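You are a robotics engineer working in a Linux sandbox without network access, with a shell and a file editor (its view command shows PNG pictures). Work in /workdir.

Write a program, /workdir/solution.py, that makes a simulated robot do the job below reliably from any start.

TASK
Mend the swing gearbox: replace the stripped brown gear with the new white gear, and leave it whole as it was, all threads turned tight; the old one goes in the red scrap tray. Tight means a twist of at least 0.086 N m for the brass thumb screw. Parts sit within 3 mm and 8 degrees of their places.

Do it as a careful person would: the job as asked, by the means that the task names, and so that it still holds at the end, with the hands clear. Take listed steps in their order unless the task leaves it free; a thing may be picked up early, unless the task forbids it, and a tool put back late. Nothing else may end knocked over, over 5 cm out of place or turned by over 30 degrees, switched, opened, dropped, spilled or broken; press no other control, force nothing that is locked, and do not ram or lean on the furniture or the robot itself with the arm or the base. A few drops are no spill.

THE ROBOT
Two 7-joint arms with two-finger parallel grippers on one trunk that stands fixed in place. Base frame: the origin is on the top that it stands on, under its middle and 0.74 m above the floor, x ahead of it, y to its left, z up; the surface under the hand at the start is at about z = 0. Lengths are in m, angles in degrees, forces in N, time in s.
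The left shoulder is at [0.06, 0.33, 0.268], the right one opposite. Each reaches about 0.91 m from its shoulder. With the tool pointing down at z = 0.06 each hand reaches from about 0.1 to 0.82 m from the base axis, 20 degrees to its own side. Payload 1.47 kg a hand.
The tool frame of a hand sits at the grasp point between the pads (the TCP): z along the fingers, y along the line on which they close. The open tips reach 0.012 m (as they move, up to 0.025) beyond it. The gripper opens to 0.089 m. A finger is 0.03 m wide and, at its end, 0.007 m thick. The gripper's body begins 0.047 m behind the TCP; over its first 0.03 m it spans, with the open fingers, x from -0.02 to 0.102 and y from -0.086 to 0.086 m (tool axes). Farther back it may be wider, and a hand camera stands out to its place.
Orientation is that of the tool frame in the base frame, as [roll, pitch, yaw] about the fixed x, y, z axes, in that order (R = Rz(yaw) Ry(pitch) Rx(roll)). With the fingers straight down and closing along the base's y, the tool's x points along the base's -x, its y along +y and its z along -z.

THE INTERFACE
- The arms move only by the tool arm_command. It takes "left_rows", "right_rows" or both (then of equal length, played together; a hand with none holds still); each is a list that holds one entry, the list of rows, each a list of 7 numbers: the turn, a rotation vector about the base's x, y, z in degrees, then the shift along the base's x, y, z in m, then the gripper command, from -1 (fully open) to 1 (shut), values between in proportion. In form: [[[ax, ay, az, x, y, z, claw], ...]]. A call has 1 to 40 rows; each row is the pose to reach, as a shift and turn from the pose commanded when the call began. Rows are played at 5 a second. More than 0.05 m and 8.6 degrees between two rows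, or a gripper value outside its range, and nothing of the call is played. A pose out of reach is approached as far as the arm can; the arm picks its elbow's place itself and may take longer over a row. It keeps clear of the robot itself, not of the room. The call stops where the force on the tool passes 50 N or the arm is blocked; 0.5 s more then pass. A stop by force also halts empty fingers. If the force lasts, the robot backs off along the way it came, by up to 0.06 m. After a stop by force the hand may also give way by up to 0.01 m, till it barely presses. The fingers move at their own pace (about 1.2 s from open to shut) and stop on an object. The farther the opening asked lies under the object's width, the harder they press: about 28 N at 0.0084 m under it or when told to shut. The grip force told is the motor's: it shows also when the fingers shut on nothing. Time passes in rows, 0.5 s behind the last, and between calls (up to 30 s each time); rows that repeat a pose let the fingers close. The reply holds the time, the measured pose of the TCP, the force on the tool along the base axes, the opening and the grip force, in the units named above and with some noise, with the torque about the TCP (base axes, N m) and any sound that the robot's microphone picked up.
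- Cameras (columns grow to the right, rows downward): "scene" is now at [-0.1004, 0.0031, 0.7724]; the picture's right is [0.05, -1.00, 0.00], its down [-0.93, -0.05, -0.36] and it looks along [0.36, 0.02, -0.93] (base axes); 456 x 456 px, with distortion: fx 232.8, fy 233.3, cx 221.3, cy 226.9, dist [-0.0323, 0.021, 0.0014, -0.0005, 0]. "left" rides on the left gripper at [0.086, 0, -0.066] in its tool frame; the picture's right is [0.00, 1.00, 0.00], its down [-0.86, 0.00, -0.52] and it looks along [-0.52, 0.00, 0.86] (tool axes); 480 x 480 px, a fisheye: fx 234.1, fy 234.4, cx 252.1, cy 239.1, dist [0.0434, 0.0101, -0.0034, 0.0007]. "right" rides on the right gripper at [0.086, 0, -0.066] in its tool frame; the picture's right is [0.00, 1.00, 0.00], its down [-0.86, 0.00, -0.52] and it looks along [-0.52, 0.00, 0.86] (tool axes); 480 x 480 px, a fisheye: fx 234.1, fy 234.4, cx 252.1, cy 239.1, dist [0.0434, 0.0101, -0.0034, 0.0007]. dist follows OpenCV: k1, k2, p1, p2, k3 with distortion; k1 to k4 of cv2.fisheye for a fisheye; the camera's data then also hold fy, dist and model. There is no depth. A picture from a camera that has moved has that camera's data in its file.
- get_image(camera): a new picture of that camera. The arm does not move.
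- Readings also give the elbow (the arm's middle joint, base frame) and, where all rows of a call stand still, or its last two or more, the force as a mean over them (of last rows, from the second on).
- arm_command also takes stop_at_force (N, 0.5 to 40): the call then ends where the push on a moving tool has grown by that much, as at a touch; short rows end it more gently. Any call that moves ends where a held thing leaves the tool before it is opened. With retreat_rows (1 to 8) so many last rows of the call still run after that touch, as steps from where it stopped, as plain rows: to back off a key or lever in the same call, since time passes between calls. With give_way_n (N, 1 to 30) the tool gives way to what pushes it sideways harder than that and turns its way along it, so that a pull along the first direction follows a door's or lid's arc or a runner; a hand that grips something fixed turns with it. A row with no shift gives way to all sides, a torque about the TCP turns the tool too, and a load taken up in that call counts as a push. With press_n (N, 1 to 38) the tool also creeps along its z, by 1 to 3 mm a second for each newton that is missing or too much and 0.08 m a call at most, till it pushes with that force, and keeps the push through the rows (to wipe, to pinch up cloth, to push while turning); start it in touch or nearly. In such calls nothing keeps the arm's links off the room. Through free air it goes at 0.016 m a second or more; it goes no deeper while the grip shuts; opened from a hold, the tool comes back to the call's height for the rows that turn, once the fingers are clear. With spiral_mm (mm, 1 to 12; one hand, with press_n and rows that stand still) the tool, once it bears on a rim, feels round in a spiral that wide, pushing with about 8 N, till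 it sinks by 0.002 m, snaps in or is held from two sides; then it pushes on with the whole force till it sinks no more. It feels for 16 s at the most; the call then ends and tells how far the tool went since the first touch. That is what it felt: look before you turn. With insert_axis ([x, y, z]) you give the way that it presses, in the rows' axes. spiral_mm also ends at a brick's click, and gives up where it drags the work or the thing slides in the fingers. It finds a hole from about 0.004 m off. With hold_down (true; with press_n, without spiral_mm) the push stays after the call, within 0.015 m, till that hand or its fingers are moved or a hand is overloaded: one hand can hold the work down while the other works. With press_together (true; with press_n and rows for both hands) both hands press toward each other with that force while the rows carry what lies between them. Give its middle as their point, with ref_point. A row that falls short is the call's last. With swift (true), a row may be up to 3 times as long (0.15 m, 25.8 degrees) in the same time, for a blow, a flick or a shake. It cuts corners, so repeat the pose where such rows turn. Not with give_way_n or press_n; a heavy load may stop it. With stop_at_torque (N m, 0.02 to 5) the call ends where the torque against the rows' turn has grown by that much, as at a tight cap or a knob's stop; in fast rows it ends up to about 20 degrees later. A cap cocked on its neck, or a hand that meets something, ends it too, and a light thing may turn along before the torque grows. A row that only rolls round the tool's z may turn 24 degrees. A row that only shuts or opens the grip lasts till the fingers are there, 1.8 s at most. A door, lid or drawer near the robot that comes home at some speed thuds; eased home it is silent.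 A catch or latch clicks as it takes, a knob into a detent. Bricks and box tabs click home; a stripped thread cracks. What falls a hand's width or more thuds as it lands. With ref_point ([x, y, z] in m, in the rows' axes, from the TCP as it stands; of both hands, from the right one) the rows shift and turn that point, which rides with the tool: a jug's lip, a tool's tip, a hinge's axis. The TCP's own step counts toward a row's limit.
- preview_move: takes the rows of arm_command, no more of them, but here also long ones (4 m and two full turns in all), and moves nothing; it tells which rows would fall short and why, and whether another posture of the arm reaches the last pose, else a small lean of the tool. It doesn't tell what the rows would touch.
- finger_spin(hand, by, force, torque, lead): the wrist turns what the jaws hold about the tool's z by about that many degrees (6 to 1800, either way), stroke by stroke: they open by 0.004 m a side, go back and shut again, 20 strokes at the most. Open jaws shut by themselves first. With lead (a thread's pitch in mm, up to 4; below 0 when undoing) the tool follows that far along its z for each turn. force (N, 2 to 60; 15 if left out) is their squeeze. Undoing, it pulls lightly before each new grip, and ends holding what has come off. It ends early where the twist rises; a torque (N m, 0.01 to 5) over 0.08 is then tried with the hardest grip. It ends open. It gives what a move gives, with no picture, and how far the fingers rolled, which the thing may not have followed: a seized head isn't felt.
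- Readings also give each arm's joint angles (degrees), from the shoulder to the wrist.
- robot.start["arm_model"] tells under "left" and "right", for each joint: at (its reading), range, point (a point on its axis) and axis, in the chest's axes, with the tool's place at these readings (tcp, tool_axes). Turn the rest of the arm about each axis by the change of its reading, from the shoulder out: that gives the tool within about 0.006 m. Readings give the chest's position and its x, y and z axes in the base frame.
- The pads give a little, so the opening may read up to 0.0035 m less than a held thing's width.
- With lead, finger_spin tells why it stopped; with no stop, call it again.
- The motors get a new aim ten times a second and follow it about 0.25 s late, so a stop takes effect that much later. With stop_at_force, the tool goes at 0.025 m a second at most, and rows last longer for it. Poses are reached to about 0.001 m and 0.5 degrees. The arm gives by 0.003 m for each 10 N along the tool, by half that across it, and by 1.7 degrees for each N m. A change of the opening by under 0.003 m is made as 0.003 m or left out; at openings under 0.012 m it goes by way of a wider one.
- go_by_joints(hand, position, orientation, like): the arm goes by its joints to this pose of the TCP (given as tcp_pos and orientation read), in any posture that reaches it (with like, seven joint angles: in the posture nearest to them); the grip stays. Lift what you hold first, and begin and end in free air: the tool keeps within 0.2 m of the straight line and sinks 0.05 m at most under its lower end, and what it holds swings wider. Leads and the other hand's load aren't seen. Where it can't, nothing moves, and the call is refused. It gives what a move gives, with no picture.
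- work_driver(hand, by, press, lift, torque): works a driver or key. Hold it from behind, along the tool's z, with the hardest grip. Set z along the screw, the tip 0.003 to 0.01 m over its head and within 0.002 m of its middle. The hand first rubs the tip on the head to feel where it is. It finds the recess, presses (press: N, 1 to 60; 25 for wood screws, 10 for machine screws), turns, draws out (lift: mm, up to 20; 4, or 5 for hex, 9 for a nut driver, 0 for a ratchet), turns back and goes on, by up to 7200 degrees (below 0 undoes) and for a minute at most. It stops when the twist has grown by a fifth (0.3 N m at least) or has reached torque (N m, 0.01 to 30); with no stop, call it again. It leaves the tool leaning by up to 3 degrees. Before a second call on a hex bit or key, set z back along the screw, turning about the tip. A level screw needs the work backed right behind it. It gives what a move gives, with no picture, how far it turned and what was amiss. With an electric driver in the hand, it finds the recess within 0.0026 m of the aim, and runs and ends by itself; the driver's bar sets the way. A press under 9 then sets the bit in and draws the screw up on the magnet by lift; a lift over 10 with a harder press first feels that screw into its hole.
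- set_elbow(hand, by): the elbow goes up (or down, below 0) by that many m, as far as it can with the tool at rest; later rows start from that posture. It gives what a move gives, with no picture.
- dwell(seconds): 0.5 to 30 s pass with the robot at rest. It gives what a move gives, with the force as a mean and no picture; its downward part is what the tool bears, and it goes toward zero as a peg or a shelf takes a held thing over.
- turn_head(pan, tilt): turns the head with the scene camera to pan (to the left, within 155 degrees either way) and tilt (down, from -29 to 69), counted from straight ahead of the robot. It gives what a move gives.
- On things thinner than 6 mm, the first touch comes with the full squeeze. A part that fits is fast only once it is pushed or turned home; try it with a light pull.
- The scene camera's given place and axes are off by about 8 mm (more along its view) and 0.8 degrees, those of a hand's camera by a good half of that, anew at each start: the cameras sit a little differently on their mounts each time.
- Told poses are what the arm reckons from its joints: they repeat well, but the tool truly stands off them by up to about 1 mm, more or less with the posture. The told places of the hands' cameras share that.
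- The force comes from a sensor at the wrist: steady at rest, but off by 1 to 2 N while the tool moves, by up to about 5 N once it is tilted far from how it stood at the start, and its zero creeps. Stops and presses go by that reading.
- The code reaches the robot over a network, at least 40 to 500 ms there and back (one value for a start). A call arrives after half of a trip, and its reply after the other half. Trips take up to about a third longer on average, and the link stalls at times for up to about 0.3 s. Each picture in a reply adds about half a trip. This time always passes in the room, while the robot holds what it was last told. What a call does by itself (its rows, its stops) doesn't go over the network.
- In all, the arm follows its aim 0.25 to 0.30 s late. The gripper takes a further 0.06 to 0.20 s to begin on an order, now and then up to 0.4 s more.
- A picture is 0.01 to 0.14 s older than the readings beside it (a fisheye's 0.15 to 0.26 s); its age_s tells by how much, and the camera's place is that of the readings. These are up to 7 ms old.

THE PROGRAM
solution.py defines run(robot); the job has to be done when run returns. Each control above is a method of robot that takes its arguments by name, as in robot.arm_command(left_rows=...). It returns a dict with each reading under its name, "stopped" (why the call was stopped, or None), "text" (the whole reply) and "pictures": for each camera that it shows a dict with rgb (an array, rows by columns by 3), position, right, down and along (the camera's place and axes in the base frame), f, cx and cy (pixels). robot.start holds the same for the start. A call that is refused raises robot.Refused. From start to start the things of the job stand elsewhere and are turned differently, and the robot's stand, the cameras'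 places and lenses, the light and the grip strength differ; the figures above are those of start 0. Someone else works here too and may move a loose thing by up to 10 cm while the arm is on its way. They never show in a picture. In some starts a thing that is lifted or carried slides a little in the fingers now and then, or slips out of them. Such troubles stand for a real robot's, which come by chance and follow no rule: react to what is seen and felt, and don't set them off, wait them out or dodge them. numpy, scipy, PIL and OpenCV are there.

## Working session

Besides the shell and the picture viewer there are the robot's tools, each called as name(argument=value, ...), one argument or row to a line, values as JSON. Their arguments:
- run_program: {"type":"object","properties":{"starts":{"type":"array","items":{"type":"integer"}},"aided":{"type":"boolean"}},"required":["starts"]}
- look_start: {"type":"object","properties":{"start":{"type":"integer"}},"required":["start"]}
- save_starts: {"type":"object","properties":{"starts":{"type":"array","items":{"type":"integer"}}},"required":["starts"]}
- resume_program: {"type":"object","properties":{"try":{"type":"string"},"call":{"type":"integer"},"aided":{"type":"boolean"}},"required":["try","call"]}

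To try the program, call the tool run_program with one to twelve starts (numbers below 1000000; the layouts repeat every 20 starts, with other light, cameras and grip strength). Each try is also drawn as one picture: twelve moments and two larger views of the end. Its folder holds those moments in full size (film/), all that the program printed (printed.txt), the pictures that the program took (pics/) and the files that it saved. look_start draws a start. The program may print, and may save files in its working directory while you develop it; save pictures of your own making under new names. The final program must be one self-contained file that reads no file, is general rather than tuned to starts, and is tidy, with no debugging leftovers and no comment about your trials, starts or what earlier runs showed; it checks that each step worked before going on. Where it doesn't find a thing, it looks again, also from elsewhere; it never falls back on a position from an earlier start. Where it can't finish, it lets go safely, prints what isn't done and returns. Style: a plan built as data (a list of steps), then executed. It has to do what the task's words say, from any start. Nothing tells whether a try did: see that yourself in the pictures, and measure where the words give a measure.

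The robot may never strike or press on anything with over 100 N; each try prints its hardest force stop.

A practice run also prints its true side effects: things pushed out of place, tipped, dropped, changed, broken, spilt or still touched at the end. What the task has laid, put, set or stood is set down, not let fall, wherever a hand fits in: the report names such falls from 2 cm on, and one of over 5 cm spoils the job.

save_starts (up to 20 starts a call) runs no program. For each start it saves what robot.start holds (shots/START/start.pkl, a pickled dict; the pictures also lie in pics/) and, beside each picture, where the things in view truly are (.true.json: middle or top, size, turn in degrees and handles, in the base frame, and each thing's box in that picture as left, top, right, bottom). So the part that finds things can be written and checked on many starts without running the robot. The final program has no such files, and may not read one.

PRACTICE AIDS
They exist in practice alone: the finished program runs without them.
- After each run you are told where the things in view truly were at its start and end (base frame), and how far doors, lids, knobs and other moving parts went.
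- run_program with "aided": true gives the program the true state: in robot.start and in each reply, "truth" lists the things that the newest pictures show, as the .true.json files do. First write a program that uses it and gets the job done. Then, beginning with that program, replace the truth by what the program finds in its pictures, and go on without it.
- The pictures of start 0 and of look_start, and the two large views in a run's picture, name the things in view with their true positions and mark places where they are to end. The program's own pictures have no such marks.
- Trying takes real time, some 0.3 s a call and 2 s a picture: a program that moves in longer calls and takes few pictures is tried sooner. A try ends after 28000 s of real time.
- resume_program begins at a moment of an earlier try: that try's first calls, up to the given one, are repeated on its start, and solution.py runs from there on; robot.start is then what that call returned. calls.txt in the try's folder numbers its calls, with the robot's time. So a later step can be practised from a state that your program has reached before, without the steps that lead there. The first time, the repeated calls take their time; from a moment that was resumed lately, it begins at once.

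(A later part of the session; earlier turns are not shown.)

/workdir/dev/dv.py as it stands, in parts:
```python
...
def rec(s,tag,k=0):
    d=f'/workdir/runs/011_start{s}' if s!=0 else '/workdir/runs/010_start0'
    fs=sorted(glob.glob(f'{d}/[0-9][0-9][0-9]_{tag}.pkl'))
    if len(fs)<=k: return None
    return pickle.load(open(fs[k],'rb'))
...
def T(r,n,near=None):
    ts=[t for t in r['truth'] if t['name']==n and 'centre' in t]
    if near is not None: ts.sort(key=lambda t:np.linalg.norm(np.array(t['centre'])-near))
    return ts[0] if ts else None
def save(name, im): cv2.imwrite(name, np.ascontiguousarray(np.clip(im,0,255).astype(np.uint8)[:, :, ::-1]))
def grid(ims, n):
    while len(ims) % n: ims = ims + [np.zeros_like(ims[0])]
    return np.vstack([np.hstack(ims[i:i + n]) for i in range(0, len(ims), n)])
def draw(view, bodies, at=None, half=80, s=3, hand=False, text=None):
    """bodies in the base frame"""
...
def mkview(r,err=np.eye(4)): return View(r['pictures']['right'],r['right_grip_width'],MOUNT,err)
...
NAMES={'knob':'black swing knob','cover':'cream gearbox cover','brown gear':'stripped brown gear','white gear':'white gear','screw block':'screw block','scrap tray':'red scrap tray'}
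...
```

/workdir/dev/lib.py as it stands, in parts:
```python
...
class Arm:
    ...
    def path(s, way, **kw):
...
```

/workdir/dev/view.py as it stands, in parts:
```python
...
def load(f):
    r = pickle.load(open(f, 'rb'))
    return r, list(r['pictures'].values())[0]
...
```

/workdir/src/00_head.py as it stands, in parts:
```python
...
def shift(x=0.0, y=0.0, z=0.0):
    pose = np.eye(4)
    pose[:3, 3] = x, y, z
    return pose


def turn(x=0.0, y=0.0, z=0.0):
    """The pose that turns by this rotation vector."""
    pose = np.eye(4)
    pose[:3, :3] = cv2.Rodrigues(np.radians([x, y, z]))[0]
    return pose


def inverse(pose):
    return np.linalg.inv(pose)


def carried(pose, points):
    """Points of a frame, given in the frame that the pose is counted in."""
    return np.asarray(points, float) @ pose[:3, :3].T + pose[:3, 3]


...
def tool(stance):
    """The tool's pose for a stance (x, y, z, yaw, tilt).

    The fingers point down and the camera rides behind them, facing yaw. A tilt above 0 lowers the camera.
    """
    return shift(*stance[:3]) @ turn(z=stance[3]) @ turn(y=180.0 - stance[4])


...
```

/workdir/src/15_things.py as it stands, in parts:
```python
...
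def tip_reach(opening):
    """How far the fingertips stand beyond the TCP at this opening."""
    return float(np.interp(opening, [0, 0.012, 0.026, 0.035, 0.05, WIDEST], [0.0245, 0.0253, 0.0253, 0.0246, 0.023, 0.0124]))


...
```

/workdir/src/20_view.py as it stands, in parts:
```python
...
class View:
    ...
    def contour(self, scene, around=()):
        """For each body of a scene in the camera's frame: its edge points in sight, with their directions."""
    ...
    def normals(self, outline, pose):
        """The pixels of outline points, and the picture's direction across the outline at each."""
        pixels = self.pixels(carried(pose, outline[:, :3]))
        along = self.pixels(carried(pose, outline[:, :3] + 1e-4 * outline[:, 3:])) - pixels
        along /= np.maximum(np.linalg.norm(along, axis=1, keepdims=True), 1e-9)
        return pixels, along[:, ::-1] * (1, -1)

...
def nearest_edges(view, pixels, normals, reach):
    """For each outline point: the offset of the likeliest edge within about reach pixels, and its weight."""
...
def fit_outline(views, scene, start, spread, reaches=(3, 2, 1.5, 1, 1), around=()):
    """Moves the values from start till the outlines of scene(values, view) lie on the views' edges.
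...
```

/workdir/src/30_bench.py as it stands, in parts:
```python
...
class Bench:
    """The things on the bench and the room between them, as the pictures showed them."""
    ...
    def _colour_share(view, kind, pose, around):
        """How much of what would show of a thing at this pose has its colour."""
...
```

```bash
        self.commanded = shift(*self.pose[:3, 3] - short - stance[:3]) @ tool(stance)
        self.commanded[:3, :3] = (turn(*turn_between(tool(stance), self.pose) / 2) @ tool(stance))[:3, :3]
        return False

    def is_at(self, stance, within):
        turned = np.linalg.norm(turn_between(self.pose, tool(stance)))
        return turned < 3 and np.linalg.norm(self.pose[:3, 3] - stance[:3]) < within

    def settle(self, stance):
        for _ in range(4):
            if np.allclose(self.aim, stance) and apart(self.pose, tool(stance)) < 0.0003 or self.go(stance, 0.005):
                return

    def lower(self, stance, step=0.002, force=3):
        """Feels its way down to a stance. Tells whether something bore it up on the way."""
        stopped_at = np.inf
        while self.go(stance, step, stop_at_force=force):
            if stopped_at - self.aim[2] < 0.0007:
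                return True
            stopped_at, step = self.aim[2], 0.001
        return False

    def is_held_down(self):
        """A light pull on what the fingers hold. If it gives, the hand stays up."""
        start, height = self.aim, self.pose[2, 3]
        self.play(between(start, raised(start, 0.004), 0.001), stop_at_force=5)
        if self.pose[2, 3] - height > 0.0025:
            return False
        self.play([start])
        return True

    def set_fingers(self, opening):
        self._call("arm_command", right_rows=[[[0, 0, 0, 0, 0, 0, 1 - 2 * opening / WIDEST]] * 2])
        self.opening = opening
        if self.reply["stopped"]:
            self._take_stock()

    def press(self, force, rows=2, **options):
        """Presses straight down where it stands."""
        self._take_stock()
        self.commanded = tool(self.aim)
        self.play([self.aim] * rows, press_n=force, **options)

    def twist(self, torque):
        """Turns the screw between the fingers on with the hardest grip. Tells whether the twist rose to the torque."""
        self._call("finger_spin", hand="right", by=90, force=60, torque=torque, lead=1000 * PITCH)
        self._take_stock()
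        self.opening = self.width
        return "rose to the torque" in self.reply["text"]
E
cat > src/50_planner.py <<'E'


# ---------------------------------------------------------------------------- choosing grips, places and ways

HOVER = 0.05          # above a grip, for the last look
CLEARANCE = 0.015     # around the hand and its load on the way
LOWEST_WAY = 0.05     # over all loose things, wherever they are
SWINGS = sorted(range(-165, 181, 15), key=abs)
TILTS = (0, -8, 8, -15, 15, -25, 25, 32, -35, -45, -52, -58)

# The leans at which a part may be let go, for each kind of goal.
LEANS = {"seat": (0,), "block": (0,), "mat": (0, 10, 20), "tray": (0, 90, 109, 180),
         "side": (67, 90, 100, 110), "upturned": (180,)}


@dataclass
class Grip:
    part: Thing
    hold: Hold
    stance: np.ndarray    # at which the part is taken
    held: np.ndarray      # the part's pose in the tool frame


@dataclass
class Place:
    stance: np.ndarray    # at which the part is let go
    entry: float          # how far above that the part is free of shaft or hole

    @property
    def hover(self):
        return raised(self.stance, self.entry + CLEARANCE)


def lowest(bodies):
    return min(shape.points(pose)[:, 2].min() for shape, pose in bodies)


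def hand_at(stance, opening, grip=None):
    """The bodies of the hand and of what it holds."""
    pose = tool(stance)
    if grip is None:
        return [(hand_shape(opening, True), pose)]
    return [(hand_shape(grip.hold.width, True), pose), (grip.part.kind.shape, pose @ grip.held)]


def grip_on(part, hold, yaw, tilt=0.0, aside=0.0):
    """The grip with the hold this far aside of the pads' middle."""
    depth = min(hold.depth, 0.008 - 0.38 * abs(aside))
    offset = carried(tool([0, 0, 0, yaw, tilt]), [aside, 0, tip_reach(hold.width) - depth])
    stance = np.r_[carried(part.pose, [0, 0, hold.height]) - offset, yaw, tilt]
    return Grip(part, hold, stance, inverse(tool(stance)) @ part.pose)


class Planner:
    """Finds stances that the arm can take and that leave room to everything on the bench."""

    def __init__(self, bench, arm):
        self.bench, self.arm = bench, arm

    @property
    def usual_yaw(self):
        """The fingers close along the line of the screws and the camera rides over the motor."""
        return heading(self.bench.gearbox) - 90

    def is_free(self, stance, opening, grip=None):
        bodies, reached = hand_at(stance, opening, grip), within_reach(stance)
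        return (reached is not None and abs(reached[3] - stance[3]) < 1 and lowest(bodies) > LOWEST_WAY
                and self.bench.room(bodies) > CLEARANCE)

    def way(self, start, end, opening, grip=None):
        """The corners of the lowest clear way up, across and down; by the middle of the bench if need be."""
        detour = [facing(HOME, np.clip(stance[3], -300, 0)) for stance in (start, end)]
        for stances in ([start, end], [start, *detour, end]):
            for height in np.arange(max(start[2], end[2]), 0.36, 0.015):
                corners = [raised(stance, height - stance[2]) for stance in stances]
                steps = [step for a, b in zip(corners, corners[1:]) for step in between(a, b, 0.015, 12)]
                if all(self.is_free(step, opening, grip) for step in [corners[0], *steps[::-1]]):
                    return [*corners, end]
        return None

    def _has_room(self, stance, opening, part, margin):
        return all(self.bench.room(hand_at(raised(stance, by), opening), but=[part]) > margin for by in (0, 0.02, HOVER))

    def grips(self, part):
        """All grips on a part that suit its own shape and clear the ground, the plainest first."""
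        kind, pose = part.kind, part.pose
        usual = self.usual_yaw if kind.round else heading(pose) - 90
        yaws = [usual + swing for swing in SWINGS]
        if 30 < lean(pose) < 150:
            yaws = [heading(pose @ turn(y=-90)) + swing for swing in (0, 180)]
        for tilt, hold in product(TILTS[:1] if part.nest == "seat" else TILTS, kind.holds):
            for aside in np.array([0, 0.005, 0.008, 0.0105]) * (np.sign(tilt) or 1):
                def suits(grip):
                    hand = hand_at(grip.stance, hold.width + 0.002)
                    return lowest(hand) > 0.001 and gap_between(hand[0], part.body) > -0.0003
                grips = [grip_on(part, hold, yaw, tilt, aside) for yaw in (yaws[:1] if part.nest == "seat" else yaws)]
                grips = [grip for grip in grips if within_reach(grip.stance) is not None and suits(grip)]
                for grip in grips:
                    grip.stance = within_reach(grip.stance)
                yield from grips
                if grips:
                    break

    def choose_grip(self, part, goal):
        """A grip and where it can take the part: to the goal, or to a stop where it can be gripped better."""
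        for stop in dict.fromkeys([goal, "block" if part.kind is SCREW else "mat", "side", "upturned"]):
            targets = self._targets(part, stop)
            for margin in (0.005, 0.001):
                for grip in self.grips(part):
                    if not self._tilts(grip, stop) or not self._has_room(grip.stance, grip.hold.opening, part, margin):
                        continue
                    place = next(self._places(grip, stop, targets), None)
                    there = place and self.way(self.arm.aim, raised(grip.stance, HOVER), grip.hold.opening)
                    if there and self.arm.can_follow([*there, grip.stance]):
                        return grip, stop
        raise Trouble(f"the hand can't get at the {part.name}")

    def choose_place(self, grip, goal):
        for place in self._places(grip, goal, self._targets(grip.part, goal)):
            there = self.way(self.arm.aim, place.hover, 0, grip)
            if there and self.arm.can_follow([*there, place.stance]):
                return place
        return None

    def _targets(self, part, goal):
        """Where the part may stand for this goal, each with the height of the way in."""
        bench = self.bench
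        if goal == "seat":
            pose = bench.seat_of(part) @ shift(z=part.rise)
            return [(pose[:3, 3], (COVER_TOP if part.kind is SCREW else SHAFT_TOP) - pose[2, 3])]
        if goal == "block":
            others = [screw.pose for screw in bench.screws if screw is not part and screw.nest == "block"]
            holes = [hole for hole in bench.holes() if all(apart(hole, other) > 0.01 for other in others)]
            return [(hole[:3, 3], BLOCK.height - hole[2, 3]) for hole in holes]
        if goal == "tray":
            return [(carried(bench.tray.pose, [x, 0, 0.004]), 0.0) for x in (0, -0.015, 0.015)]
        return [(np.append(spot, 0), 0.0) for spot in bench.bare_spots(part)]

    @staticmethod
    def _tilts(grip, goal):
        """The tilts of the tool at which the part may be let go."""
        kind = grip.part.kind
        upright = np.degrees(np.arctan2(grip.held[0, 2], grip.held[2, 2])) + 180
        if goal == "seat":
            return [wrapped(upright)] if grip.hold is kind.holds[0] and abs(wrapped(upright)) < 17 else []
        leans = [angle for angle in LEANS[goal] if goal != "mat" or angle <= kind.rights_itself]
        tilts = [wrapped(upright + sign * angle) for angle in leans for sign in ((1, -1) if angle % 180 else (1,))]
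        return [tilt for tilt in tilts if min(TILTS) - 1 < tilt < max(TILTS) + 1]

    def _places(self, grip, goal, targets):
        part = grip.part
        for tilt, (target, entry) in product(self._tilts(grip, goal), targets):
            yaw = self.usual_yaw
            if not part.kind.round:
                yaw = heading(self.bench.gearbox) - heading(tool([0, 0, 0, 0, tilt]) @ grip.held)
            for swing in SWINGS if part.kind.round or goal != "seat" else (0,):
                hand, load = hand_at([0, 0, 0, yaw + swing, tilt], 0, grip)
                foot = load[1][:3, 3]
                if goal not in ("seat", "block"):
                    foot = np.append(part.kind.middle(load[1])[:2], lowest([hand, load]))
                    if lowest([load]) - foot[2] > 0.005:
                        break
                stance = within_reach(np.r_[target - foot, yaw + swing, tilt])
                if stance is not None and self._has_room(stance, grip.hold.opening, part, 0.001):
                    yield Place(stance, entry)

    def lookouts(self, thing, opening, grip):
        """Stances from which to look for a thing: around its last place first, then all over the bench."""
        last = (self.bench.gearbox if thing.pose is None else thing.pose)[:2, 3]
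        others = sorted(product((0.2, 0.36), np.arange(-0.48, 0.3, 0.14)), key=lambda spot: np.linalg.norm(last - spot))
        sides = (0, 90, -90, 45, -45, 180)
        for spot, swings in [(last, sides), (last, sides[1:]), (last, sides[2:]), *((spot, sides) for spot in others)]:
            stances = (within_reach(np.r_[carried(shift(*spot) @ turn(z=yaw), [0.05, 0, height]), yaw, 0])
                       for yaw in np.add(self.usual_yaw, swings) for height in (0.13, 0.17, 0.22))
            stance = next((stance for stance in stances if stance is not None and self.is_free(stance, opening, grip)), None)
            if stance is not None:
                yield stance

    def stroke(self, stance, screw):
        """The least and the greatest yaw between which the hand can turn a screw."""
        def is_open(yaw):
            reached = within_reach(facing(stance, yaw))
            hand = hand_at(facing(stance, yaw), SCREW.holds[0].width)
            return reached is not None and abs(reached[3] - yaw) < 1 and self.bench.room(hand, but=[screw]) > 0.004
        high = stance[3] + 5 * sum(1 for _ in takewhile(is_open, stance[3] + np.arange(5, 111, 5)))
        low = stance[3] - 5 * sum(1 for _ in takewhile(is_open, np.arange(stance[3] - 5, high - 155, -5)))
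        if high - low < 30:
            raise Trouble(f"there is no room to turn the {screw.name}")
        return low, high
E
cat > src/60_mender.py <<'E'


# ---------------------------------------------------------------------------- the work

TRIES = 8
TIGHT = 0.15    # N m, well over the 0.086 that is asked for
SURVEY = [HOME + (0, y, 0, 0, 0) for y in (0, 0.2, 0.4)]
SURVEY_FURTHER = [np.array([0.34, y, 0.29, yaw, 0]) for y, yaw in ((0.1, 0), (-0.12, -5), (-0.4, -60))]


class Mender:
    """The skills that the plan is made of. Each one checks its outcome, and tries again or raises Trouble."""

    def __init__(self, robot):
        self.arm, self.bench = Arm(robot), Bench()
        self.planner = Planner(self.bench, self.arm)
        self.grip = None

    # -- moving and looking

    def move(self, stance, step=0.03):
        stopped = self.arm.go(stance, step)
        self.check_load()
        if stopped or not self.arm.is_at(stance, 0.02):
            raise Mishap("the arm fell short")

    def check_load(self):
        if self.grip and self.arm.width < self.grip.hold.width - 0.003:
            self.let_go_of("loose")
            raise Mishap("it slipped out of the fingers")

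    def let_go_of(self, nest):
        part = self.grip.part
        part.pose, part.nest, self.grip = self.arm.pose @ self.grip.held, nest, None

    def travel(self, stance, opening=None):
        """Goes to a stance over everything that is in the way."""
        arm = self.arm
        opening = arm.opening if opening is None else opening
        corners = [stance]
        if np.linalg.norm((stance - arm.aim)[:2]) > 0.01 or np.linalg.norm((stance - arm.aim)[3:]) > 10:
            corners = self.planner.way(arm.aim, stance, max(opening, arm.width), self.grip)
        if corners is None:
            raise Mishap("there is no clear way")
        for corner in corners:
            upright = np.allclose(corner[[0, 1, 3, 4]], arm.aim[[0, 1, 3, 4]])
            if corner is not corners[0] or len(corners) == 1:
                arm.opening = opening
            if not np.allclose(corner, arm.aim) or corner is stance and abs(arm.width - opening) > 0.003 and not self.grip:
                self.move(corner, 0.008 if upright and self.grip else 0.025)

    def spot(self, thing, view):
        """Looks for a thing in a view and notes where it is. A screw may have been moved along with its block."""
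        seen = self.bench.find(thing, view)
        if seen is None and thing.kind is SCREW and self.spot(self.bench.block, view):
            seen = self.bench.find(thing, view)
        if seen is not None:
            self.bench.note(thing, seen)
        return seen is not None

    def seek(self, thing):
        opening = 0 if self.grip else 0.05
        for stance in self.planner.lookouts(thing, opening, self.grip):
            way = self.planner.way(self.arm.aim, stance, opening, self.grip)
            if way and self.arm.can_follow(way):
                self.travel(stance, opening)
                if self.spot(thing, self.arm.look()):
                    return
        raise Trouble(f"the {thing.name} is nowhere to be seen")

    def survey(self):
        """Finds the gearbox, measures it and the camera's seat from all sides, then finds the loose things."""
        arm, bench = self.arm, self.bench
        arm.make_ready()
        views = []
        for stances in (SURVEY, SURVEY_FURTHER):
            for stance in stances:
                self.move(stance)
                views.append(arm.look())
            rough = max(map(bench.find_gearbox, views), key=lambda seen: seen.merit)
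            if rough.merit > 0.15 and self.measure(rough.pose, views):
                break
        else:
            raise Trouble("the gearbox is nowhere to be seen")
        for thing in (bench.block, bench.tray, bench.new_gear):
            sightings = [seen for seen in (bench.find(thing, view) for view in views) if seen is not None]
            if sightings:
                bench.note(thing, max(sightings, key=lambda seen: seen.merit))
            else:
                self.seek(thing)
        bench.map_out(views)

    def measure(self, rough, views):
        arm, bench = self.arm, self.bench
        bench.set_gearbox(rough)
        bench.map_out(views)
        near = []
        for swing, ahead in ((-45, 0.02), (0, 0), (0, 0.06), (45, 0.02), (80, 0), (80, 0.05)):
            yaw = self.planner.usual_yaw + swing
            stance = within_reach(np.r_[carried(shift(*rough[:2, 3]) @ turn(z=yaw), [ahead, 0, 0.15]), yaw, 0])
            if stance is not None and self.planner.is_free(stance, WIDEST):
                self.travel(stance, WIDEST)
                near.append(arm.look())
        error, support = bench.measure_gearbox(near)
        if len(near) < 3 or support < 0.55:
            self.travel(HOME)
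            return False
        arm.camera_error = error
        views += near
        for view in views:
            view.correct(error)
        return True

    # -- taking and putting

    def bring(self, part, goal):
        """Brings a part to its seat, the screw block, the scrap tray or a bare spot of the mat."""
        for _ in range(TRIES):
            try:
                if goal == "seat" and part.kind is SCREW and self.grip is None:
                    self.square_cover()
                stop = self.take(part, goal) if self.grip is None else goal
                if not self.put(stop) and not self.set_aside():
                    raise Trouble(f"there is nowhere to set the {part.name} down")
                if not self.spot(part, self.arm.look()):
                    self.seek(part)
            except Mishap as mishap:
                print(f"The {part.name}: {mishap}. Trying again.")
                self.move(raised(self.arm.aim, 0.02), 0.005)
                if self.grip is None:
                    self.seek(part)
            if self.bench.is_at(part, goal):
                return
        raise Trouble(f"the {part.name} didn't get there in {TRIES} tries")

    def take(self, part, goal):
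        """Picks a part up. Tells where it can be taken with that grip."""
        grip, stop = self.planner.choose_grip(part, goal)
        for _ in range(4):
            self.travel(raised(grip.stance, HOVER), grip.hold.opening)
            expected = part.pose
            in_sight = self.spot(part, self.arm.look())
            if not in_sight:
                print(f"The {part.name} isn't where it was. Looking for it.")
                self.seek(part)
            grip, stop = self.planner.choose_grip(part, goal)
            if in_sight and apart(expected, part.pose) < 0.008:
                break
        self.reach_for(grip)
        if part.firm and part.kind is SCREW:
            self.unscrew(grip)
        else:
            self.close_on(grip)
        grip.held = shift(*(carried(inverse(self.arm.pose), part.pose[:3, 3]) - grip.held[:3, 3]) * (1, 0, 1)) @ grip.held
        self.grip, part.nest, self.arm.sounds = grip, "hand", ""
        if part.firm:
            self.pull_off(part)
        return stop

    def reach_for(self, grip):
        """Brings the open fingers down on both sides of a part."""
        self.travel(raised(grip.stance, HOVER), grip.hold.opening)
        if not self.arm.lower(grip.stance, 0.004, 4):
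            self.arm.settle(grip.stance)
        elif self.arm.aim[2] - grip.stance[2] > 0.0025:
            raise Mishap("the fingers came down on something")

    def close_on(self, grip):
        self.arm.set_fingers(0)
        self.check_hold(grip)

    def check_hold(self, grip):
        if not -0.0025 < self.arm.width - grip.hold.width < 0.002:
            self.arm.set_fingers(max(grip.hold.opening, self.arm.width + 0.006))
            raise Mishap("the fingers didn't close on it")

    def pull_off(self, part):
        start = self.arm.aim
        self.arm.play(between(start, raised(start, 0.018), 0.001))
        self.check_load()
        if self.arm.pose[2, 3] - start[2] < 0.012:
            self.arm.play([start])
            self.arm.set_fingers(self.grip.hold.opening)
            self.let_go_of("seat")
            raise Mishap("it didn't come off")
        part.firm = False

    def put(self, goal):
        """Sets the load down at a goal and lifts the hand off it. False if it didn't go in and is still held."""
        arm, bench, grip = self.arm, self.bench, self.grip
        part, holder = grip.part, {"block": bench.block, "tray": bench.tray}.get(goal)
        for _ in range(3):
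            if holder:
                self.seek(holder)
            place = self.planner.choose_place(grip, goal)
            if place is None:
                return False
            self.travel(place.hover)
            view = arm.look()
            grip.held = bench.find_in_hand(part, grip.held, view)
            if holder and not bench.follow(holder, view, (part.kind.shape, view.tool @ grip.held)):
                print(f"The {holder.name} isn't where it was. Looking for it.")
                continue
            place = self.planner.choose_place(grip, goal)
            if place is None:
                return False
            if self.sink(place):
                self.let_go_of(goal if goal in ("seat", "block") else "loose")
                arm.set_fingers(grip.hold.opening)
                self.move(raised(arm.aim, HOVER), 0.01)
                return True
            print(f"The {part.name} didn't go down into its place. Trying again.")
            if not holder and goal != "seat":
                bench.avoid(tool(place.stance))
            self.move(raised(arm.aim, max(place.hover[2] - arm.aim[2], 0.005)), 0.004)
        return False

    def set_aside(self):
        goals = ("block" if self.grip.part.kind is SCREW else "mat", "side", "upturned")
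        return any(self.put(goal) for goal in goals)

    def sink(self, place):
        """Lowers the load till it bears, and feels for the shaft or hole if that is too early. Tells whether it is down."""
        arm, depth = self.arm, place.stance[2]
        self.travel(raised(place.stance, place.entry + 0.006))
        if place.entry:
            arm.settle(arm.aim)
        bears = arm.lower(raised(place.stance, -0.008))
        self.check_load()
        if bears and place.entry and arm.aim[2] - depth > 0.0018:
            arm.press(6, spiral_mm=3, insert_axis=[0, 0, -1])
            self.check_load()
            bears = arm.lower(raised(arm.aim, depth - 0.008 - arm.aim[2]))
            self.check_load()
        return bears and arm.aim[2] - depth < (0.0025 if place.entry else 0.008)

    # -- the cover, the screws and the knob

    def square_cover(self):
        """Turns the cover on the shaft till its holes lie over the threads, unless a screw keeps it there."""
        arm, bench, cover = self.arm, self.bench, self.bench.cover
        if any(screw.nest == "seat" for screw in bench.screws):
            return
        for _ in range(4):
            grip = grip_on(cover, COVER.holds[0], self.planner.usual_yaw)
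            self.travel(raised(grip.stance, HOVER), grip.hold.opening)
            if not self.spot(cover, arm.look()) or cover.nest != "seat":
                raise Trouble("the cover isn't on the gearbox")
            off = wrapped(heading(cover.pose) - heading(bench.gearbox))
            if abs(off) < 0.8:
                return
            self.reach_for(grip)
            self.close_on(grip)
            arm.play(between(arm.aim, facing(arm.aim, arm.aim[3] - off), 1, 2))
            arm.set_fingers(grip.hold.opening)
        self.move(raised(arm.aim, HOVER), 0.01)

    def turn_screw(self, grip, start, end, pace=22, **options):
        """One stroke: grips the screw afresh at one yaw and turns it to another, following its thread.

        On the way in it leans on the screw a little. Tells whether the stroke was stopped.
        """
        arm, screw = self.arm, grip.part
        stance = grip_on(screw, grip.hold, start).stance
        way = [arm.aim, *between(arm.aim, stance, 0.003, 22), stance, stance]
        arm.play(way, [grip.hold.opening] * (len(way) - 1) + [0])
        self.check_hold(grip)
        push = 0.001 * (end < start)
        goal = raised(facing(stance, end), PITCH * (end - start) / 360)
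        stopped = arm.play(between(raised(stance, -push), raised(goal, -push), 1, pace), **options)
        height = screw.pose[2, 3] + PITCH * (arm.aim[3] - start) / 360
        seat = self.bench.seat_of(screw)
        screw.pose = seat @ shift(z=np.clip(height - seat[2, 3], 0, screw.rise))
        return stopped

    def height_of(self, part):
        return part.pose[2, 3] - self.bench.seat_of(part)[2, 3]

    def unscrew(self, grip):
        """Turns a screw out till a light pull lifts it."""
        screw = grip.part
        low, high = self.planner.stroke(grip.stance, screw)
        for _ in range(int(360 * (THREAD_TURNS + 4) / (high - low))):
            self.turn_screw(grip, low, high)
            height = self.arm.pose[2, 3]
            if self.height_of(screw) > screw.rise - 0.5 * PITCH and not self.arm.is_held_down():
                self.check_hold(grip)
                screw.pose, screw.firm = shift(z=self.arm.pose[2, 3] - height) @ screw.pose, False
                grip.held = grip_on(screw, grip.hold, high).held
                return
        self.arm.set_fingers(grip.hold.opening)
        raise Mishap("it didn't come off its thread")

    def start_thread(self, screw):
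        """Turns a screw in by a turn or so, till it withstands a light pull."""
        grip = grip_on(screw, SCREW.holds[0], self.planner.usual_yaw)
        low, high = self.planner.stroke(grip.stance, screw)
        self.reach_for(grip)
        for _ in range(3):
            for _ in range(int(np.ceil(400 / (high - low)))):
                self.turn_screw(grip, high, low)
            self.arm.play([raised(self.arm.aim, 0.001)])
            screw.firm = self.arm.is_held_down()
            if screw.firm:
                break
            self.arm.lower(raised(self.arm.aim, -0.008))
            screw.pose = self.bench.seat_of(screw) @ shift(z=screw.rise)
        self.arm.set_fingers(grip.hold.opening)
        self.move(raised(self.arm.aim, HOVER), 0.01)
        if not screw.firm:
            raise Trouble(f"the {screw.name} doesn't catch its thread")

    def tighten(self, screw):
        """Turns a screw down till it bears on the cover, then twists it tight and looks that it is down."""
        arm = self.arm
        for _ in range(3):
            grip = grip_on(screw, SCREW.holds[0], self.planner.usual_yaw)
            low, high = self.planner.stroke(grip.stance, screw)
            self.reach_for(grip)
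            while self.height_of(screw) > 1.2 * PITCH:
                if self.turn_screw(grip, high, low):
                    break
            for _ in range(int(3 * 360 / (high - low))):
                if self.turn_screw(grip, high, low, 10, stop_at_torque=0.08):
                    break
            tight = False
            for _ in range(4):
                arm.set_fingers(grip.hold.opening)
                self.move(grip_on(screw, grip.hold, high - 20).stance)
                tight = arm.twist(TIGHT)
                if tight:
                    break
            arm.set_fingers(grip.hold.opening)
            self.move(raised(arm.aim, HOVER), 0.01)
            self.travel(raised(grip.stance, HOVER))
            if self.spot(screw, arm.look()) and tight and self.height_of(screw) < 0.0015:
                return
        raise Trouble(f"the {screw.name} doesn't get tight")

    def press_home(self, knob):
        """Presses the knob down with the shut fingertips till it snaps on."""
        arm = self.arm
        top = np.r_[carried(self.bench.seat_of(knob), [0, 0, KNOB.height + tip_reach(0)]), self.planner.usual_yaw, 0]
        self.travel(raised(top, 0.02), 0)
        for force in (25, 38, 38):
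            arm.settle(raised(top, 0.008))
            arm.lower(raised(top, -0.004), 0.001)
            arm.press(force, 12)
            self.move(raised(top, 0.02), 0.005)
            knob.firm = "snap" in arm.sounds
            if knob.firm:
                return
        raise Trouble("the knob doesn't snap on")

    def inspect(self):
        """Looks that the gearbox is whole and that the old gear lies in the tray."""
        bench = self.bench
        for part in (bench.knob, *bench.screws, bench.cover):
            if not self.spot(part, self.arm.look()):
                self.seek(part)
            if part.nest != "seat" or self.height_of(part) > 0.002:
                raise Trouble(f"the {part.name} isn't in its place")
        self.seek(bench.old_gear)
        if not bench.is_at(bench.old_gear, "tray"):
            self.bring(bench.old_gear, "tray")

    def stand_clear(self):
        """Sets down what is still held and lifts the hand away."""
        arm = self.arm
        with suppress(Trouble, arm.robot.Refused):
            if self.grip:
                self.set_aside()
        if arm.opening == 0 and arm.width > 0.003:
            arm.lower(raised(arm.aim, -arm.aim[2]), 0.004)
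            arm.set_fingers(arm.width + 0.01)
        arm.go(raised(arm.aim, max(HOME[2] - arm.aim[2], 0)), 0.015)
E
cat > src/70_plan.py <<'E'


# ---------------------------------------------------------------------------- the plan

def make_plan(bench):
    """The job as a list of steps: what is to be done, the skill that does it, and what that is given."""
    near, far = bench.screws
    return [
        ("find the gearbox, the screw block, the tray and the white gear", Mender.survey),
        ("pull the knob off", Mender.bring, bench.knob, "mat"),
        ("take the near screw out", Mender.bring, near, "block"),
        ("take the far screw out", Mender.bring, far, "block"),
        ("lift the cover off", Mender.bring, bench.cover, "mat"),
        ("put the brown gear in the scrap tray", Mender.bring, bench.old_gear, "tray"),
        ("fit the white gear", Mender.bring, bench.new_gear, "seat"),
        ("put the cover on", Mender.bring, bench.cover, "seat"),
        ("put the far screw in", Mender.bring, far, "seat"),
        ("start the far screw's thread", Mender.start_thread, far),
        ("put the near screw in", Mender.bring, near, "seat"),
        ("start the near screw's thread", Mender.start_thread, near),
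        ("tighten the near screw", Mender.tighten, near),
        ("tighten the far screw", Mender.tighten, far),
        ("put the knob on", Mender.bring, bench.knob, "seat"),
        ("press the knob home", Mender.press_home, bench.knob),
        ("check the work", Mender.inspect),
    ]


def run(robot):
    mender = Mender(robot)
    plan = make_plan(mender.bench)
    for index, (task, skill, *arguments) in enumerate(plan):
        try:
            skill(mender, *arguments)
        except (Trouble, robot.Refused) as trouble:
            print(f"Stopped: {trouble}.")
            print("Not done: " + "; ".join(step[0] for step in plan[index:]) + ".")
            break
        print(f"Done: {task}.")
    with suppress(robot.Refused):
        mender.stand_clear()
E
sed -i 's/^from dataclasses import dataclass/from contextlib import suppress\nfrom dataclasses import dataclass/; s/^from functools import cached_property, lru_cache/&\nfrom itertools import product, takewhile/' src/00_head.py
python3 dev/t13.py
```

```text
== knob_carried
    0 slide [0. 0. 0.] lean 0.0 true 0 err [ 0.3  0.4 -1.1]  0.3
    2 slide [0. 0. 0.] lean 0.1 true 0 err [ 0.3  0.7 -0.9]  0.3
    3 slide [0. 0. 0.] lean 0.2 true 0 err [ 0.9  0.9 -0.2]  0.3
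    5 slide [ 0.   0.  -3.2] lean 0.3 true 0 err [-1.2  0.4 -0.4]  0.3
    10 slide [0. 0. 0.] lean 0.3 true 0 err [-0.8 -0.5 -1.2]  0.3
    18 slide [0. 0. 0.] lean 0.3 true 0 err [ 0.7  0.2 -0.6]  0.3
    19 slide [0. 0. 0.] lean 0.2 true 0 err [-0.6 -0.3 -0.4]  0.3
== knob_carried2
    0 slide [0. 0. 0.] lean 0.1 true 0 err [ 0.3 -0.3 -0.6]  0.3
    2 slide [-1.4  0.  -3. ] lean 16.0 true 0 err [-0.  -1.3  2.4]  0.3
    5 slide [0. 0. 0.] lean 0.1 true 0 err [-1.3 -0.3 -0.4]  0.3
    19 slide [ 0.   0.  -1.6] lean 0.2 true 0 err [-0.1  0.8  0.2]  0.3
== screw_over_block
    0 slide [0. 0. 0.] lean 0.3 true 0 err [0.3 1.1 0.2]  0.3
    0 slide [0. 0. 0.] lean 0.1 true 6 err [-0.4  0.9  0.1]  0.3
    2 slide [ 0.   0.  -1.2] lean 0.4 true 0 err [0.2 0.2 0.3]  0.3
    2 slide [ 0.   0.  -1.5] lean 0.3 true 0 err [-0.5  0.8  1.2]  0.3
    3 slide [0. 0. 0.] lean 0.0 true 0 err [ 1.1  0.6 -1. ]  0.3
    3 slide [-6.2  0.  -0.9] lean 15.6 true 0 err [ 1.1 -5.8 -0.4]  0.3
    5 slide [ 0.   0.  -1.6] lean 0.3 true 0 err [-0.6  0.9  0.6]  0.3
    5 slide [0. 0. 0.] lean 0.2 true 0 err [-0.5  0.2 -1.2]  0.3
    10 slide [ 0.   0.  -1.2] lean 0.1 true 0 err [-0.6 -0.4  1.3]  0.3
    10 slide [ 0.   0.  -1.4] lean 0.1 true 0 err [0.2 0.2 1.1]  0.3
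    18 slide [0. 0. 0.] lean 0.1 true 0 err [-0.   0.8 -0.4]  0.3
    18 slide [ 0.   0.  -1.4] lean 0.4 true 0 err [0.1 1.1 1.3]  0.3
    19 slide [0. 0. 0.] lean 0.1 true 0 err [-0.1  0.7  1. ]  0.3
    19 slide [0. 0. 0.] lean 0.1 true 0 err [-0.1 -0.3 -0.9]  0.3
== screw_over
    0 slide [ 0.  0. -2.] lean 0.1 true 0 err [-0.   1.4  1.1]  0.4
    0 slide [0. 0. 0.] lean 0.1 true 0 err [-0.9  0.3  0.2]  0.4
    2 slide [0. 0. 0.] lean 0.1 true 0 err [-0.1 -0.7 -0.8]  0.4
    2 slide [0. 0. 0.] lean 0.1 true 1 err [ 0.4 -0.7 -0.8]  0.4
    5 slide [-3.9  0.   6.8] lean 7.5 true 2 err [-0.3 -2.9 -0.5]  0.4
    5 slide [0. 0. 0.] lean 0.1 true 0 err [-0.7  0.   0.4]  0.4
    19 slide [0. 0. 0.] lean 0.1 true 0 err [ 0.  -0.3 -0.1]  0.4
    19 slide [0. 0. 0.] lean 0.3 true 0 err [-0.5 -0.1 -0.2]  0.4
== screw_in
    0 slide [0. 0. 0.] lean 0.1 true 0 err [-0.2  1.1 -0. ]  0.4
    0 slide [0. 0. 0.] lean 0.7 true 0 err [-0.1 -0.6  0.5]  0.4
    2 slide [0. 0. 0.] lean 0.2 true 0 err [ 0.3 -0.8 -1.6]  0.4
    2 slide [-8.9  0.  -1.9] lean 23.4 true 0 err [ 0.2 -9.5  2.1]  0.4
    5 slide [-4.4  0.   5.3] lean 9.6 true 8 err [-1.2 -2.1  0.7]  0.4
    5 slide [-6.8  0.   1.2] lean 15.6 true 1 err [-0.8 -6.8 -0.4]  0.4
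    19 slide [0. 0. 0.] lean 0.1 true 0 err [-0.1 -0.1  0.4]  0.3
    19 slide [0. 0. 0.] lean 0.3 true 0 err [-0.3 -0.3 -0.7]  0.3
== cover_carried
    0 slide [ 0.   0.  -1.5] lean 0.5 true 0 err [0.1 0.1 0. ] (-0.3, 0.0) 0.5
    2 slide [0. 0. 0.] lean 0.1 true 0 err [ 0.3 -0.6 -0.5] (0.1, 0.0) 0.5
    3 slide [ 0.   0.  -1.2] lean 0.1 true 0 err [ 0.1  0.4 -0.2] (-0.3, 0.0) 0.5
    5 slide [ 0.   0.  -2.5] lean 0.1 true 0 err [-1.1  1.6  2.2] (0.1, 0.0) 0.5
    10 slide [0. 0. 0.] lean 0.5 true 0 err [-0.6 -0.  -0.1] (-0.3, 0.0) 0.5
    18 slide [0. 0. 0.] lean 0.1 true 0 err [-0.2 -0.   0.1] (-0.1, 0.0) 0.5
    19 slide [0. 0. 0.] lean 0.3 true 0 err [ 0.3  0.1 -0.6] (-1.1, 0.0) 0.5
== cover_carried2
    0 slide [ 0.   0.  -1.4] lean 0.1 true 0 err [-0.4  1.   0.7] (-0.6, 0.0) 0.5
    2 slide [ 0.   0.  -2.4] lean 0.2 true 0 err [0.4 0.2 1.2] (-0.8, 0.0) 0.5
    5 slide [0. 0. 0.] lean 0.2 true 0 err [-1.5  0.  -1.5] (-4.6, -5.0) 0.6
    19 slide [0. 0. 0.] lean 0.1 true 0 err [-0.  -0.9 -1.2] (-1.7, -1.0) 0.6
== brown_carried
    0 slide [0. 0. 0.] lean 0.1 true 0 err [-0.   0.1 -0.7]  0.4
    2 slide [ 0.   0.  -1.8] lean 0.5 true 1 err [ 0.1 -0.4  1.5]  0.4
    3 slide [0. 0. 0.] lean 0.4 true 0 err [ 0.7  0.5 -0.2]  0.4
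    5 slide [0. 0. 0.] lean 0.1 true 0 err [-0.8 -0.1 -0.8]  0.4
    10 slide [0. 0. 0.] lean 0.6 true 1 err [-0.3 -0.1  0.3]  0.4
    18 slide [0. 0. 0.] lean 0.2 true 0 err [ 0.2 -0.  -0.6]  0.4
    19 slide [ 0.   0.  -1.9] lean 0.1 true 0 err [-0.6  1.1  1.6]  0.4
== white_over
    0 slide [0. 0. 0.] lean 0.1 true 0 err [-0.9  0.8  1. ]  0.4
    2 slide [0. 0. 0.] lean 0.4 true 0 err [-0.2  0.3 -0.3]  0.4
    5 slide [0. 0. 0.] lean 0.4 true 0 err [-1.   0.5 -0. ]  0.4
    18 slide [0. 0. 0.] lean 0.2 true 0 err [ 0.1  0.5 -0.6]  0.4
    19 slide [ 0.   0.  -1.3] lean 0.2 true 0 err [-0.6  0.4  0.7]  0.4
```

```bash
cd /workdir; cat > dev/t15.py <<'E'
import sys; sys.path.insert(0,'dev')
from dv import *
cal=pickle.load(open('dev/cal2.pkl','rb'))
ims=[]
pivot = shift(z=tip_reach(0.02) - 0.006)
for ref,tags,nm in (('knob_grip',('knob_carried',),'knob'),('knob_grip2',('knob_carried2',),'knob'),('screw_up',('screw_over_block',),'s'),('screw_grip2',('screw_carried2','screw_over','screw_in'),'s'),('cover_grip',('cover_carried',),'cover'),('cover_grip2',('cover_carried2',),'cover'),('brown_grip',('brown_carried',),'brown gear'),('white_grip',('white_over',),'white gear')):
 for tag in tags:
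  print('==',tag)
  for s in (0,2,3,5,10,18,19):
   for k in (0,1):
    r=rec(s,tag,k); r0=rec(s,ref,k)
    if r is None or r['right_grip_width']<0.005: continue
    b=Bench(); v=mkview(r,cal[s][0]); v0=mkview(r0,cal[s][0]); th=b.screws[0] if nm=='s' else [x for x in b.things if x.name==nm][0]
    kind=th.kind
    h=kind.holds[0]; held=shift(z=tip_reach(h.width)-h.depth+h.height)@turn(y=180)@turn(z=90)
    tr=lambda r:T(r,'brass thumb screw',r['right_tcp_pos']) if nm=='s' else T(r,NAMES[nm])
    hand=v.to_camera@v.tool
    f0=fit_outline([v0],lambda val,_:[(kind.shape,hand@shift(*val[:3])@held@turn(z=0 if kind.round else val[3]))],np.zeros(4),(0.001,0.0005,0.0001,3),(4,3,2,1.5,1,1) if kind.round else (10,7,5,3,2,1,1))
    bias=shift(*f0.values[:3]); held=held@turn(z=0 if kind.round else f0.values[3])
    def slid(values):
        slide,pitch,spin=values
        return bias@pivot @ turn(y=pitch) @ inverse(pivot) @ shift(z=slide) @ held @ turn(z=0 if kind.round else spin)
    def first_look(values):
        outline = v.contour([(kind.shape, hand @ slid(values))])[0]
        if len(outline) < 20: return 0.0
        gap, weight = nearest_edges(v, *v.normals(outline, hand @ slid(values)), 2)
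        return float(np.mean(weight / (1 + (gap / 1.5) ** 2)))
    def refined(start,sp):
        fit = fit_outline([v], lambda values, _: [(kind.shape, hand @ slid(values))], start,(0.002, sp, 2), (3, 2, 1.5, 1, 1))
        return round(fit.support,2), round(b._colour_share(v, kind, v.tool @ slid(fit.values), ()),2), np.round(fit.values*[1000,1,1],1).tolist()
    A=refined(np.zeros(3),0.01)
    B=max((refined(x,0.01) for x in sorted([(0.001*z,0,0) for z in range(-8,15)],key=first_look)[-3:]),key=lambda t:t[0]+t[1])
    C=max((refined(x,2) for x in sorted([(0.001*z,p,0) for z in range(-8,15) for p in range(-32,33,8)],key=first_look)[-4:]),key=lambda t:t[0]+t[1])
    true=-(np.array(tr(r)['centre'])-r['right_tcp_pos']-np.array(tr(r0)['centre'])+r0['right_tcp_pos'])[2]*1000
    print('  ',s,'bias',np.round(f0.values*[1000,1000,1000,1],1),round(f0.support,2),'true',round(true,1),tr(r)['tilt'],'A',A,'B',B if abs(B[2][0]-A[2][0])>0.5 else '','C',C if abs(C[2][1])>3 else '')
    if nm=='s' and tag!='screw_carried2': ims.append(draw(v,[(kind.shape,v.tool@slid(np.array(A[2])*[0.001,1,1]))],at=carried(v.tool,[0,0,0.025]),half=36,s=4,text=f'{s} {tag}'))
save('v/a.png',grid(ims,6))
E
python3 dev/t15.py
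```

```text
== knob_carried
   0 bias [-0.2 -0.  -0.   0. ] 0.81 true -0.3 0 A (0.85, 0.98, [-0.1, -0.0, 0.0]) B  C 
   2 bias [-1.1 -0.  -0.   0. ] 0.69 true 0.1 0 A (0.76, 0.96, [-0.2, -0.0, 0.0]) B  C 
   3 bias [-0.3  0.1 -0.   0. ] 0.72 true 0.1 0 A (0.85, 0.97, [-0.1, -0.0, 0.0]) B  C 
   5 bias [-0.3  0.  -0.   0. ] 0.82 true -3.0 0 A (0.88, 0.98, [-2.8, -0.0, 0.0]) B  C 
   10 bias [-0.1 -0.1 -0.   0. ] 0.7 true -0.7 0 A (0.74, 0.98, [-0.2, -0.0, 0.0]) B  C 
   18 bias [ 0.1  0.1 -0.   0. ] 0.62 true -0.7 0 A (0.78, 0.98, [-0.1, -0.0, 0.0]) B  C (0.81, 0.98, [-0.1, 7.9, 0.0])
   19 bias [-0.2  0.1 -0.   0. ] 0.78 true 0.2 0 A (0.89, 0.96, [-0.0, -0.0, 0.0]) B  C 
== knob_carried2
   0 bias [-0.1 -0.1 -0.   0. ] 0.75 true -0.0 0 A (0.83, 0.98, [-0.1, -0.0, 0.0]) B  C 
   2 bias [-1.6 -0.1 -0.   0. ] 0.76 true 0.2 0 A (0.68, 0.97, [-0.3, -0.0, 0.0]) B  C 
   5 bias [ 0.3 -0.  -0.   0. ] 0.84 true 0.5 0 A (0.79, 0.99, [-0.1, -0.0, 0.0]) B  C 
   19 bias [-1.3 -0.  -0.   0. ] 0.52 true -0.0 0 A (0.87, 0.99, [-0.3, -0.0, 0.0]) B  C 
== screw_over_block
   0 bias [-0.2 -0.3  0.   0. ] 0.54 true 0.4 0 A (0.62, 0.98, [-0.0, -0.0, 0.0]) B  C 
   0 bias [0.3 0.1 0.  0. ] 0.57 true -0.0 6 A (0.69, 0.95, [-0.0, -0.0, 0.0]) B  C (0.67, 0.98, [0.4, -8.4, 0.0])
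   2 bias [-1.1  0.2 -0.   0. ] 0.55 true -1.0 0 A (0.64, 0.98, [-0.6, 0.0, 0.0]) B  C 
   2 bias [-1.7 -0.1 -0.   0. ] 0.67 true -0.4 0 A (0.64, 0.98, [-0.1, 0.0, 0.0]) B  C 
   3 bias [-0.8 -0.  -0.   0. ] 0.63 true -0.1 0 A (0.64, 0.98, [-0.0, -0.0, 0.0]) B  C 
   3 bias [-1.1  0.3 -0.   0. ] 0.63 true -0.9 0 A (0.53, 0.97, [-0.2, 0.0, 0.0]) B  C (0.68, 0.98, [0.4, -15.7, 0.0])
   5 bias [-1.5  0.1 -0.   0. ] 0.75 true -0.4 0 A (0.65, 0.98, [-0.4, 0.0, 0.0]) B  C 
   5 bias [-0.7  0.1 -0.   0. ] 0.74 true -1.2 0 A (0.64, 0.98, [-0.1, -0.0, 0.0]) B  C 
   10 bias [-1.  -0.1 -0.   0. ] 0.67 true -0.0 0 A (0.66, 0.97, [-0.2, 0.0, 0.0]) B  C 
   10 bias [-1.2 -0.2 -0.   0. ] 0.68 true 0.2 0 A (0.65, 0.97, [-0.2, 0.0, 0.0]) B  C 
   18 bias [-0.5 -0.1 -0.   0. ] 0.64 true -0.6 0 A (0.64, 0.97, [-0.1, 0.0, 0.0]) B  C 
   18 bias [-1.  0. -0.  0.] 0.75 true 0.5 0 A (0.59, 0.97, [-0.2, 0.0, 0.0]) B  C 
   19 bias [-0.4 -0.1 -0.   0. ] 0.59 true -0.2 0 A (0.55, 0.98, [0.0, 0.0, 0.0]) B  C (0.67, 0.98, [0.8, -16.4, 0.0])
   19 bias [-0.8 -0.  -0.   0. ] 0.69 true -0.3 0 A (0.55, 0.97, [-0.0, -0.0, 0.0]) B  C 
== screw_carried2
   0 bias [-2.  -0.1 -0.   0. ] 0.61 true -0.2 0 A (0.67, 0.96, [-0.2, 0.0, 0.0]) B  C 
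   0 bias [-0.1 -0.1  0.   0. ] 0.55 true -0.3 0 A (0.68, 0.96, [-0.0, -0.0, 0.0]) B  C 
   2 bias [-1.2 -0.1 -0.   0. ] 0.56 true -0.1 0 A (0.62, 0.95, [-0.0, 0.0, 0.0]) B  C 
   2 bias [-0.6 -0.2 -0.   0. ] 0.53 true -0.5 1 A (0.65, 0.95, [-0.1, 0.0, 0.0]) B  C 
   5 bias [-1.4 -0.2 -0.   0. ] 0.69 true 7.5 2 A (0.19, 0.89, [0.7, -0.0, 0.0]) B (0.68, 0.96, [7.5, -0.0, 0.0]) C 
   5 bias [-0.8  0.  -0.   0. ] 0.54 true 0.1 1 A (0.66, 0.95, [-0.1, 0.0, 0.0]) B  C 
   19 bias [-1.  -0.1 -0.   0. ] 0.49 true -0.2 0 A (0.67, 0.94, [0.1, 0.0, 0.0]) B  C 
   19 bias [-1.3 -0.1 -0.   0. ] 0.55 true 0.0 0 A (0.63, 0.95, [-0.2, -0.0, 0.0]) B  C 
== screw_over
   0 bias [-2.  -0.1 -0.   0. ] 0.61 true 0.5 0 A (0.7, 0.97, [-0.2, 0.0, 0.0]) B  C 
   0 bias [-0.1 -0.1  0.   0. ] 0.55 true 0.4 0 A (0.59, 0.96, [-0.0, 0.0, 0.0]) B  C 
   2 bias [-1.2 -0.1 -0.   0. ] 0.56 true -0.0 0 A (0.48, 0.95, [0.1, 0.0, 0.0]) B  C (0.53, 0.97, [0.4, -7.3, 0.0])
   2 bias [-0.6 -0.2 -0.   0. ] 0.53 true -0.7 1 A (0.62, 0.96, [-0.1, 0.0, 0.0]) B  C 
   5 bias [-1.4 -0.2 -0.   0. ] 0.69 true 6.8 2 A (0.17, 0.9, [0.5, -0.0, 0.0]) B (0.75, 0.96, [7.1, -0.0, 0.0]) C (0.68, 0.99, [8.5, -7.1, 0.0])
   5 bias [-0.8  0.  -0.   0. ] 0.54 true 0.6 0 A (0.69, 0.96, [1.1, -0.0, 0.0]) B  C 
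   19 bias [-1.  -0.1 -0.   0. ] 0.49 true 0.5 0 A (0.67, 0.95, [0.1, 0.0, 0.0]) B  C 
   19 bias [-1.3 -0.1 -0.   0. ] 0.55 true 0.2 0 A (0.61, 0.96, [-0.1, 0.0, 0.0]) B  C 
== screw_in
   0 bias [-2.  -0.1 -0.   0. ] 0.61 true 1.2 0 A (0.7, 0.97, [0.6, 0.0, 0.0]) B  C 
   0 bias [-0.1 -0.1  0.   0. ] 0.55 true 0.8 0 A (0.59, 0.97, [1.0, 0.0, 0.0]) B  C 
   2 bias [-1.2 -0.1 -0.   0. ] 0.56 true -0.6 0 A (0.56, 0.96, [-0.2, 0.0, 0.0]) B  C 
   2 bias [-0.6 -0.2 -0.   0. ] 0.53 true 0.4 0 A (0.54, 0.96, [-0.2, -0.0, 0.0]) B  C 
   5 bias [-1.4 -0.2 -0.   0. ] 0.69 true 6.4 8 A (0.22, 0.94, [0.7, 0.0, 0.0]) B (0.51, 0.9, [5.6, -0.0, 0.0]) C (0.64, 0.96, [7.0, -7.4, 0.0])
   5 bias [-0.8  0.  -0.   0. ] 0.54 true 1.1 1 A (0.61, 0.96, [1.7, 0.0, 0.0]) B  C 
   19 bias [-1.  -0.1 -0.   0. ] 0.49 true 0.9 0 A (0.68, 0.96, [0.5, -0.0, 0.0]) B  C 
   19 bias [-1.3 -0.1 -0.   0. ] 0.55 true -0.4 0 A (0.61, 0.97, [-0.0, -0.0, 0.0]) B  C 
== cover_carried
   0 bias [-1.  -0.2 -0.   0.3] 0.5 true -0.4 0 A (0.59, 0.9, [-0.3, -0.0, -0.4]) B  C 
   2 bias [-1.2  0.3 -0.  -0.2] 0.5 true 0.6 0 A (0.59, 0.87, [-0.2, -0.0, -0.2]) B  C 
   3 bias [-1.  -0.1 -0.   0.2] 0.6 true 0.0 0 A (0.68, 0.81, [-0.2, -0.0, -0.4]) B  C 
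   5 bias [-1.8  0.  -0.   0.4] 0.66 true 0.7 0 A (0.8, 0.88, [-0.3, -0.0, -0.3]) B  C 
   10 bias [-0.4 -0.2 -0.  -0.4] 0.67 true -0.0 0 A (0.75, 0.9, [-0.1, 0.0, 0.0]) B  C 
   18 bias [-0.6  0.2 -0.  -0. ] 0.63 true 1.2 0 A (0.68, 0.9, [-0.1, -0.0, 0.0]) B  C 
   19 bias [-1.1 -0.1 -0.  -0.1] 0.51 true 0.4 0 A (0.67, 0.87, [-0.3, -0.0, -0.3]) B  C 
== cover_carried2
   0 bias [-1.2 -0.  -0.1 -0.6] 0.65 true 0.6 0 A (0.67, 0.87, [-0.1, -0.0, -0.4]) B  C 
   2 bias [-2.3 -0.2 -0.1 -0.5] 0.47 true 0.6 0 A (0.59, 0.84, [-0.3, -0.0, 0.2]) B  C 
   5 bias [-0.6 -0.2 -0.1 -4.6] 0.61 true 0.0 0 A (0.69, 0.86, [-0.2, -0.0, -0.1]) B  C 
   19 bias [-0.8 -0.  -0.  -2. ] 0.54 true 0.5 0 A (0.64, 0.8, [-0.5, -0.0, 0.2]) B  C 
== brown_carried
   0 bias [-0.5  0.1 -0.   0. ] 0.23 true -0.8 0 A (0.54, 0.87, [-0.1, -0.0, 0.0]) B  C 
   2 bias [-0.2 -0.  -0.   0. ] 0.28 true 0.4 1 A (0.4, 0.91, [-1.4, -0.0, 0.0]) B  C 
   3 bias [-0.4  0.2 -0.   0. ] 0.24 true -0.0 0 A (0.64, 0.88, [-0.5, 0.0, 0.0]) B  C 
   5 bias [-0.7  0.4 -0.   0. ] 0.44 true -1.0 0 A (0.76, 0.85, [-0.3, 0.0, 0.0]) B  C 
   10 bias [0.  0.1 0.  0. ] 0.43 true -0.0 1 A (0.69, 0.81, [-0.8, -0.0, 0.0]) B  C 
   18 bias [ 0.1 -0.  -0.   0. ] 0.34 true -0.0 0 A (0.51, 0.85, [-1.0, -0.0, 0.0]) B  C 
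   19 bias [-1.  -0.1 -0.   0. ] 0.25 true -0.2 0 A (0.6, 0.9, [-0.9, -0.0, 0.0]) B  C 
== white_over
   0 bias [-0.3 -0.  -0.   0. ] 0.58 true 0.4 0 A (0.56, 0.64, [-0.3, 0.0, 0.0]) B  C 
   2 bias [-0.7  0.  -0.   0. ] 0.41 true -0.1 0 A (0.6, 0.65, [0.5, 0.0, 0.0]) B  C 
   5 bias [-0.1 -0.1  0.   0. ] 0.55 true 0.2 0 A (0.59, 0.62, [-0.1, -0.0, 0.0]) B  C 
   18 bias [-0.8  0.  -0.   0. ] 0.41 true -0.6 0 A (0.64, 0.55, [0.0, 0.0, 0.0]) B  C 
   19 bias [-1.2  0.1 -0.   0. ] 0.47 true 0.2 0 A (0.7, 0.53, [-0.2, 0.0, 0.0]) B  C 
```

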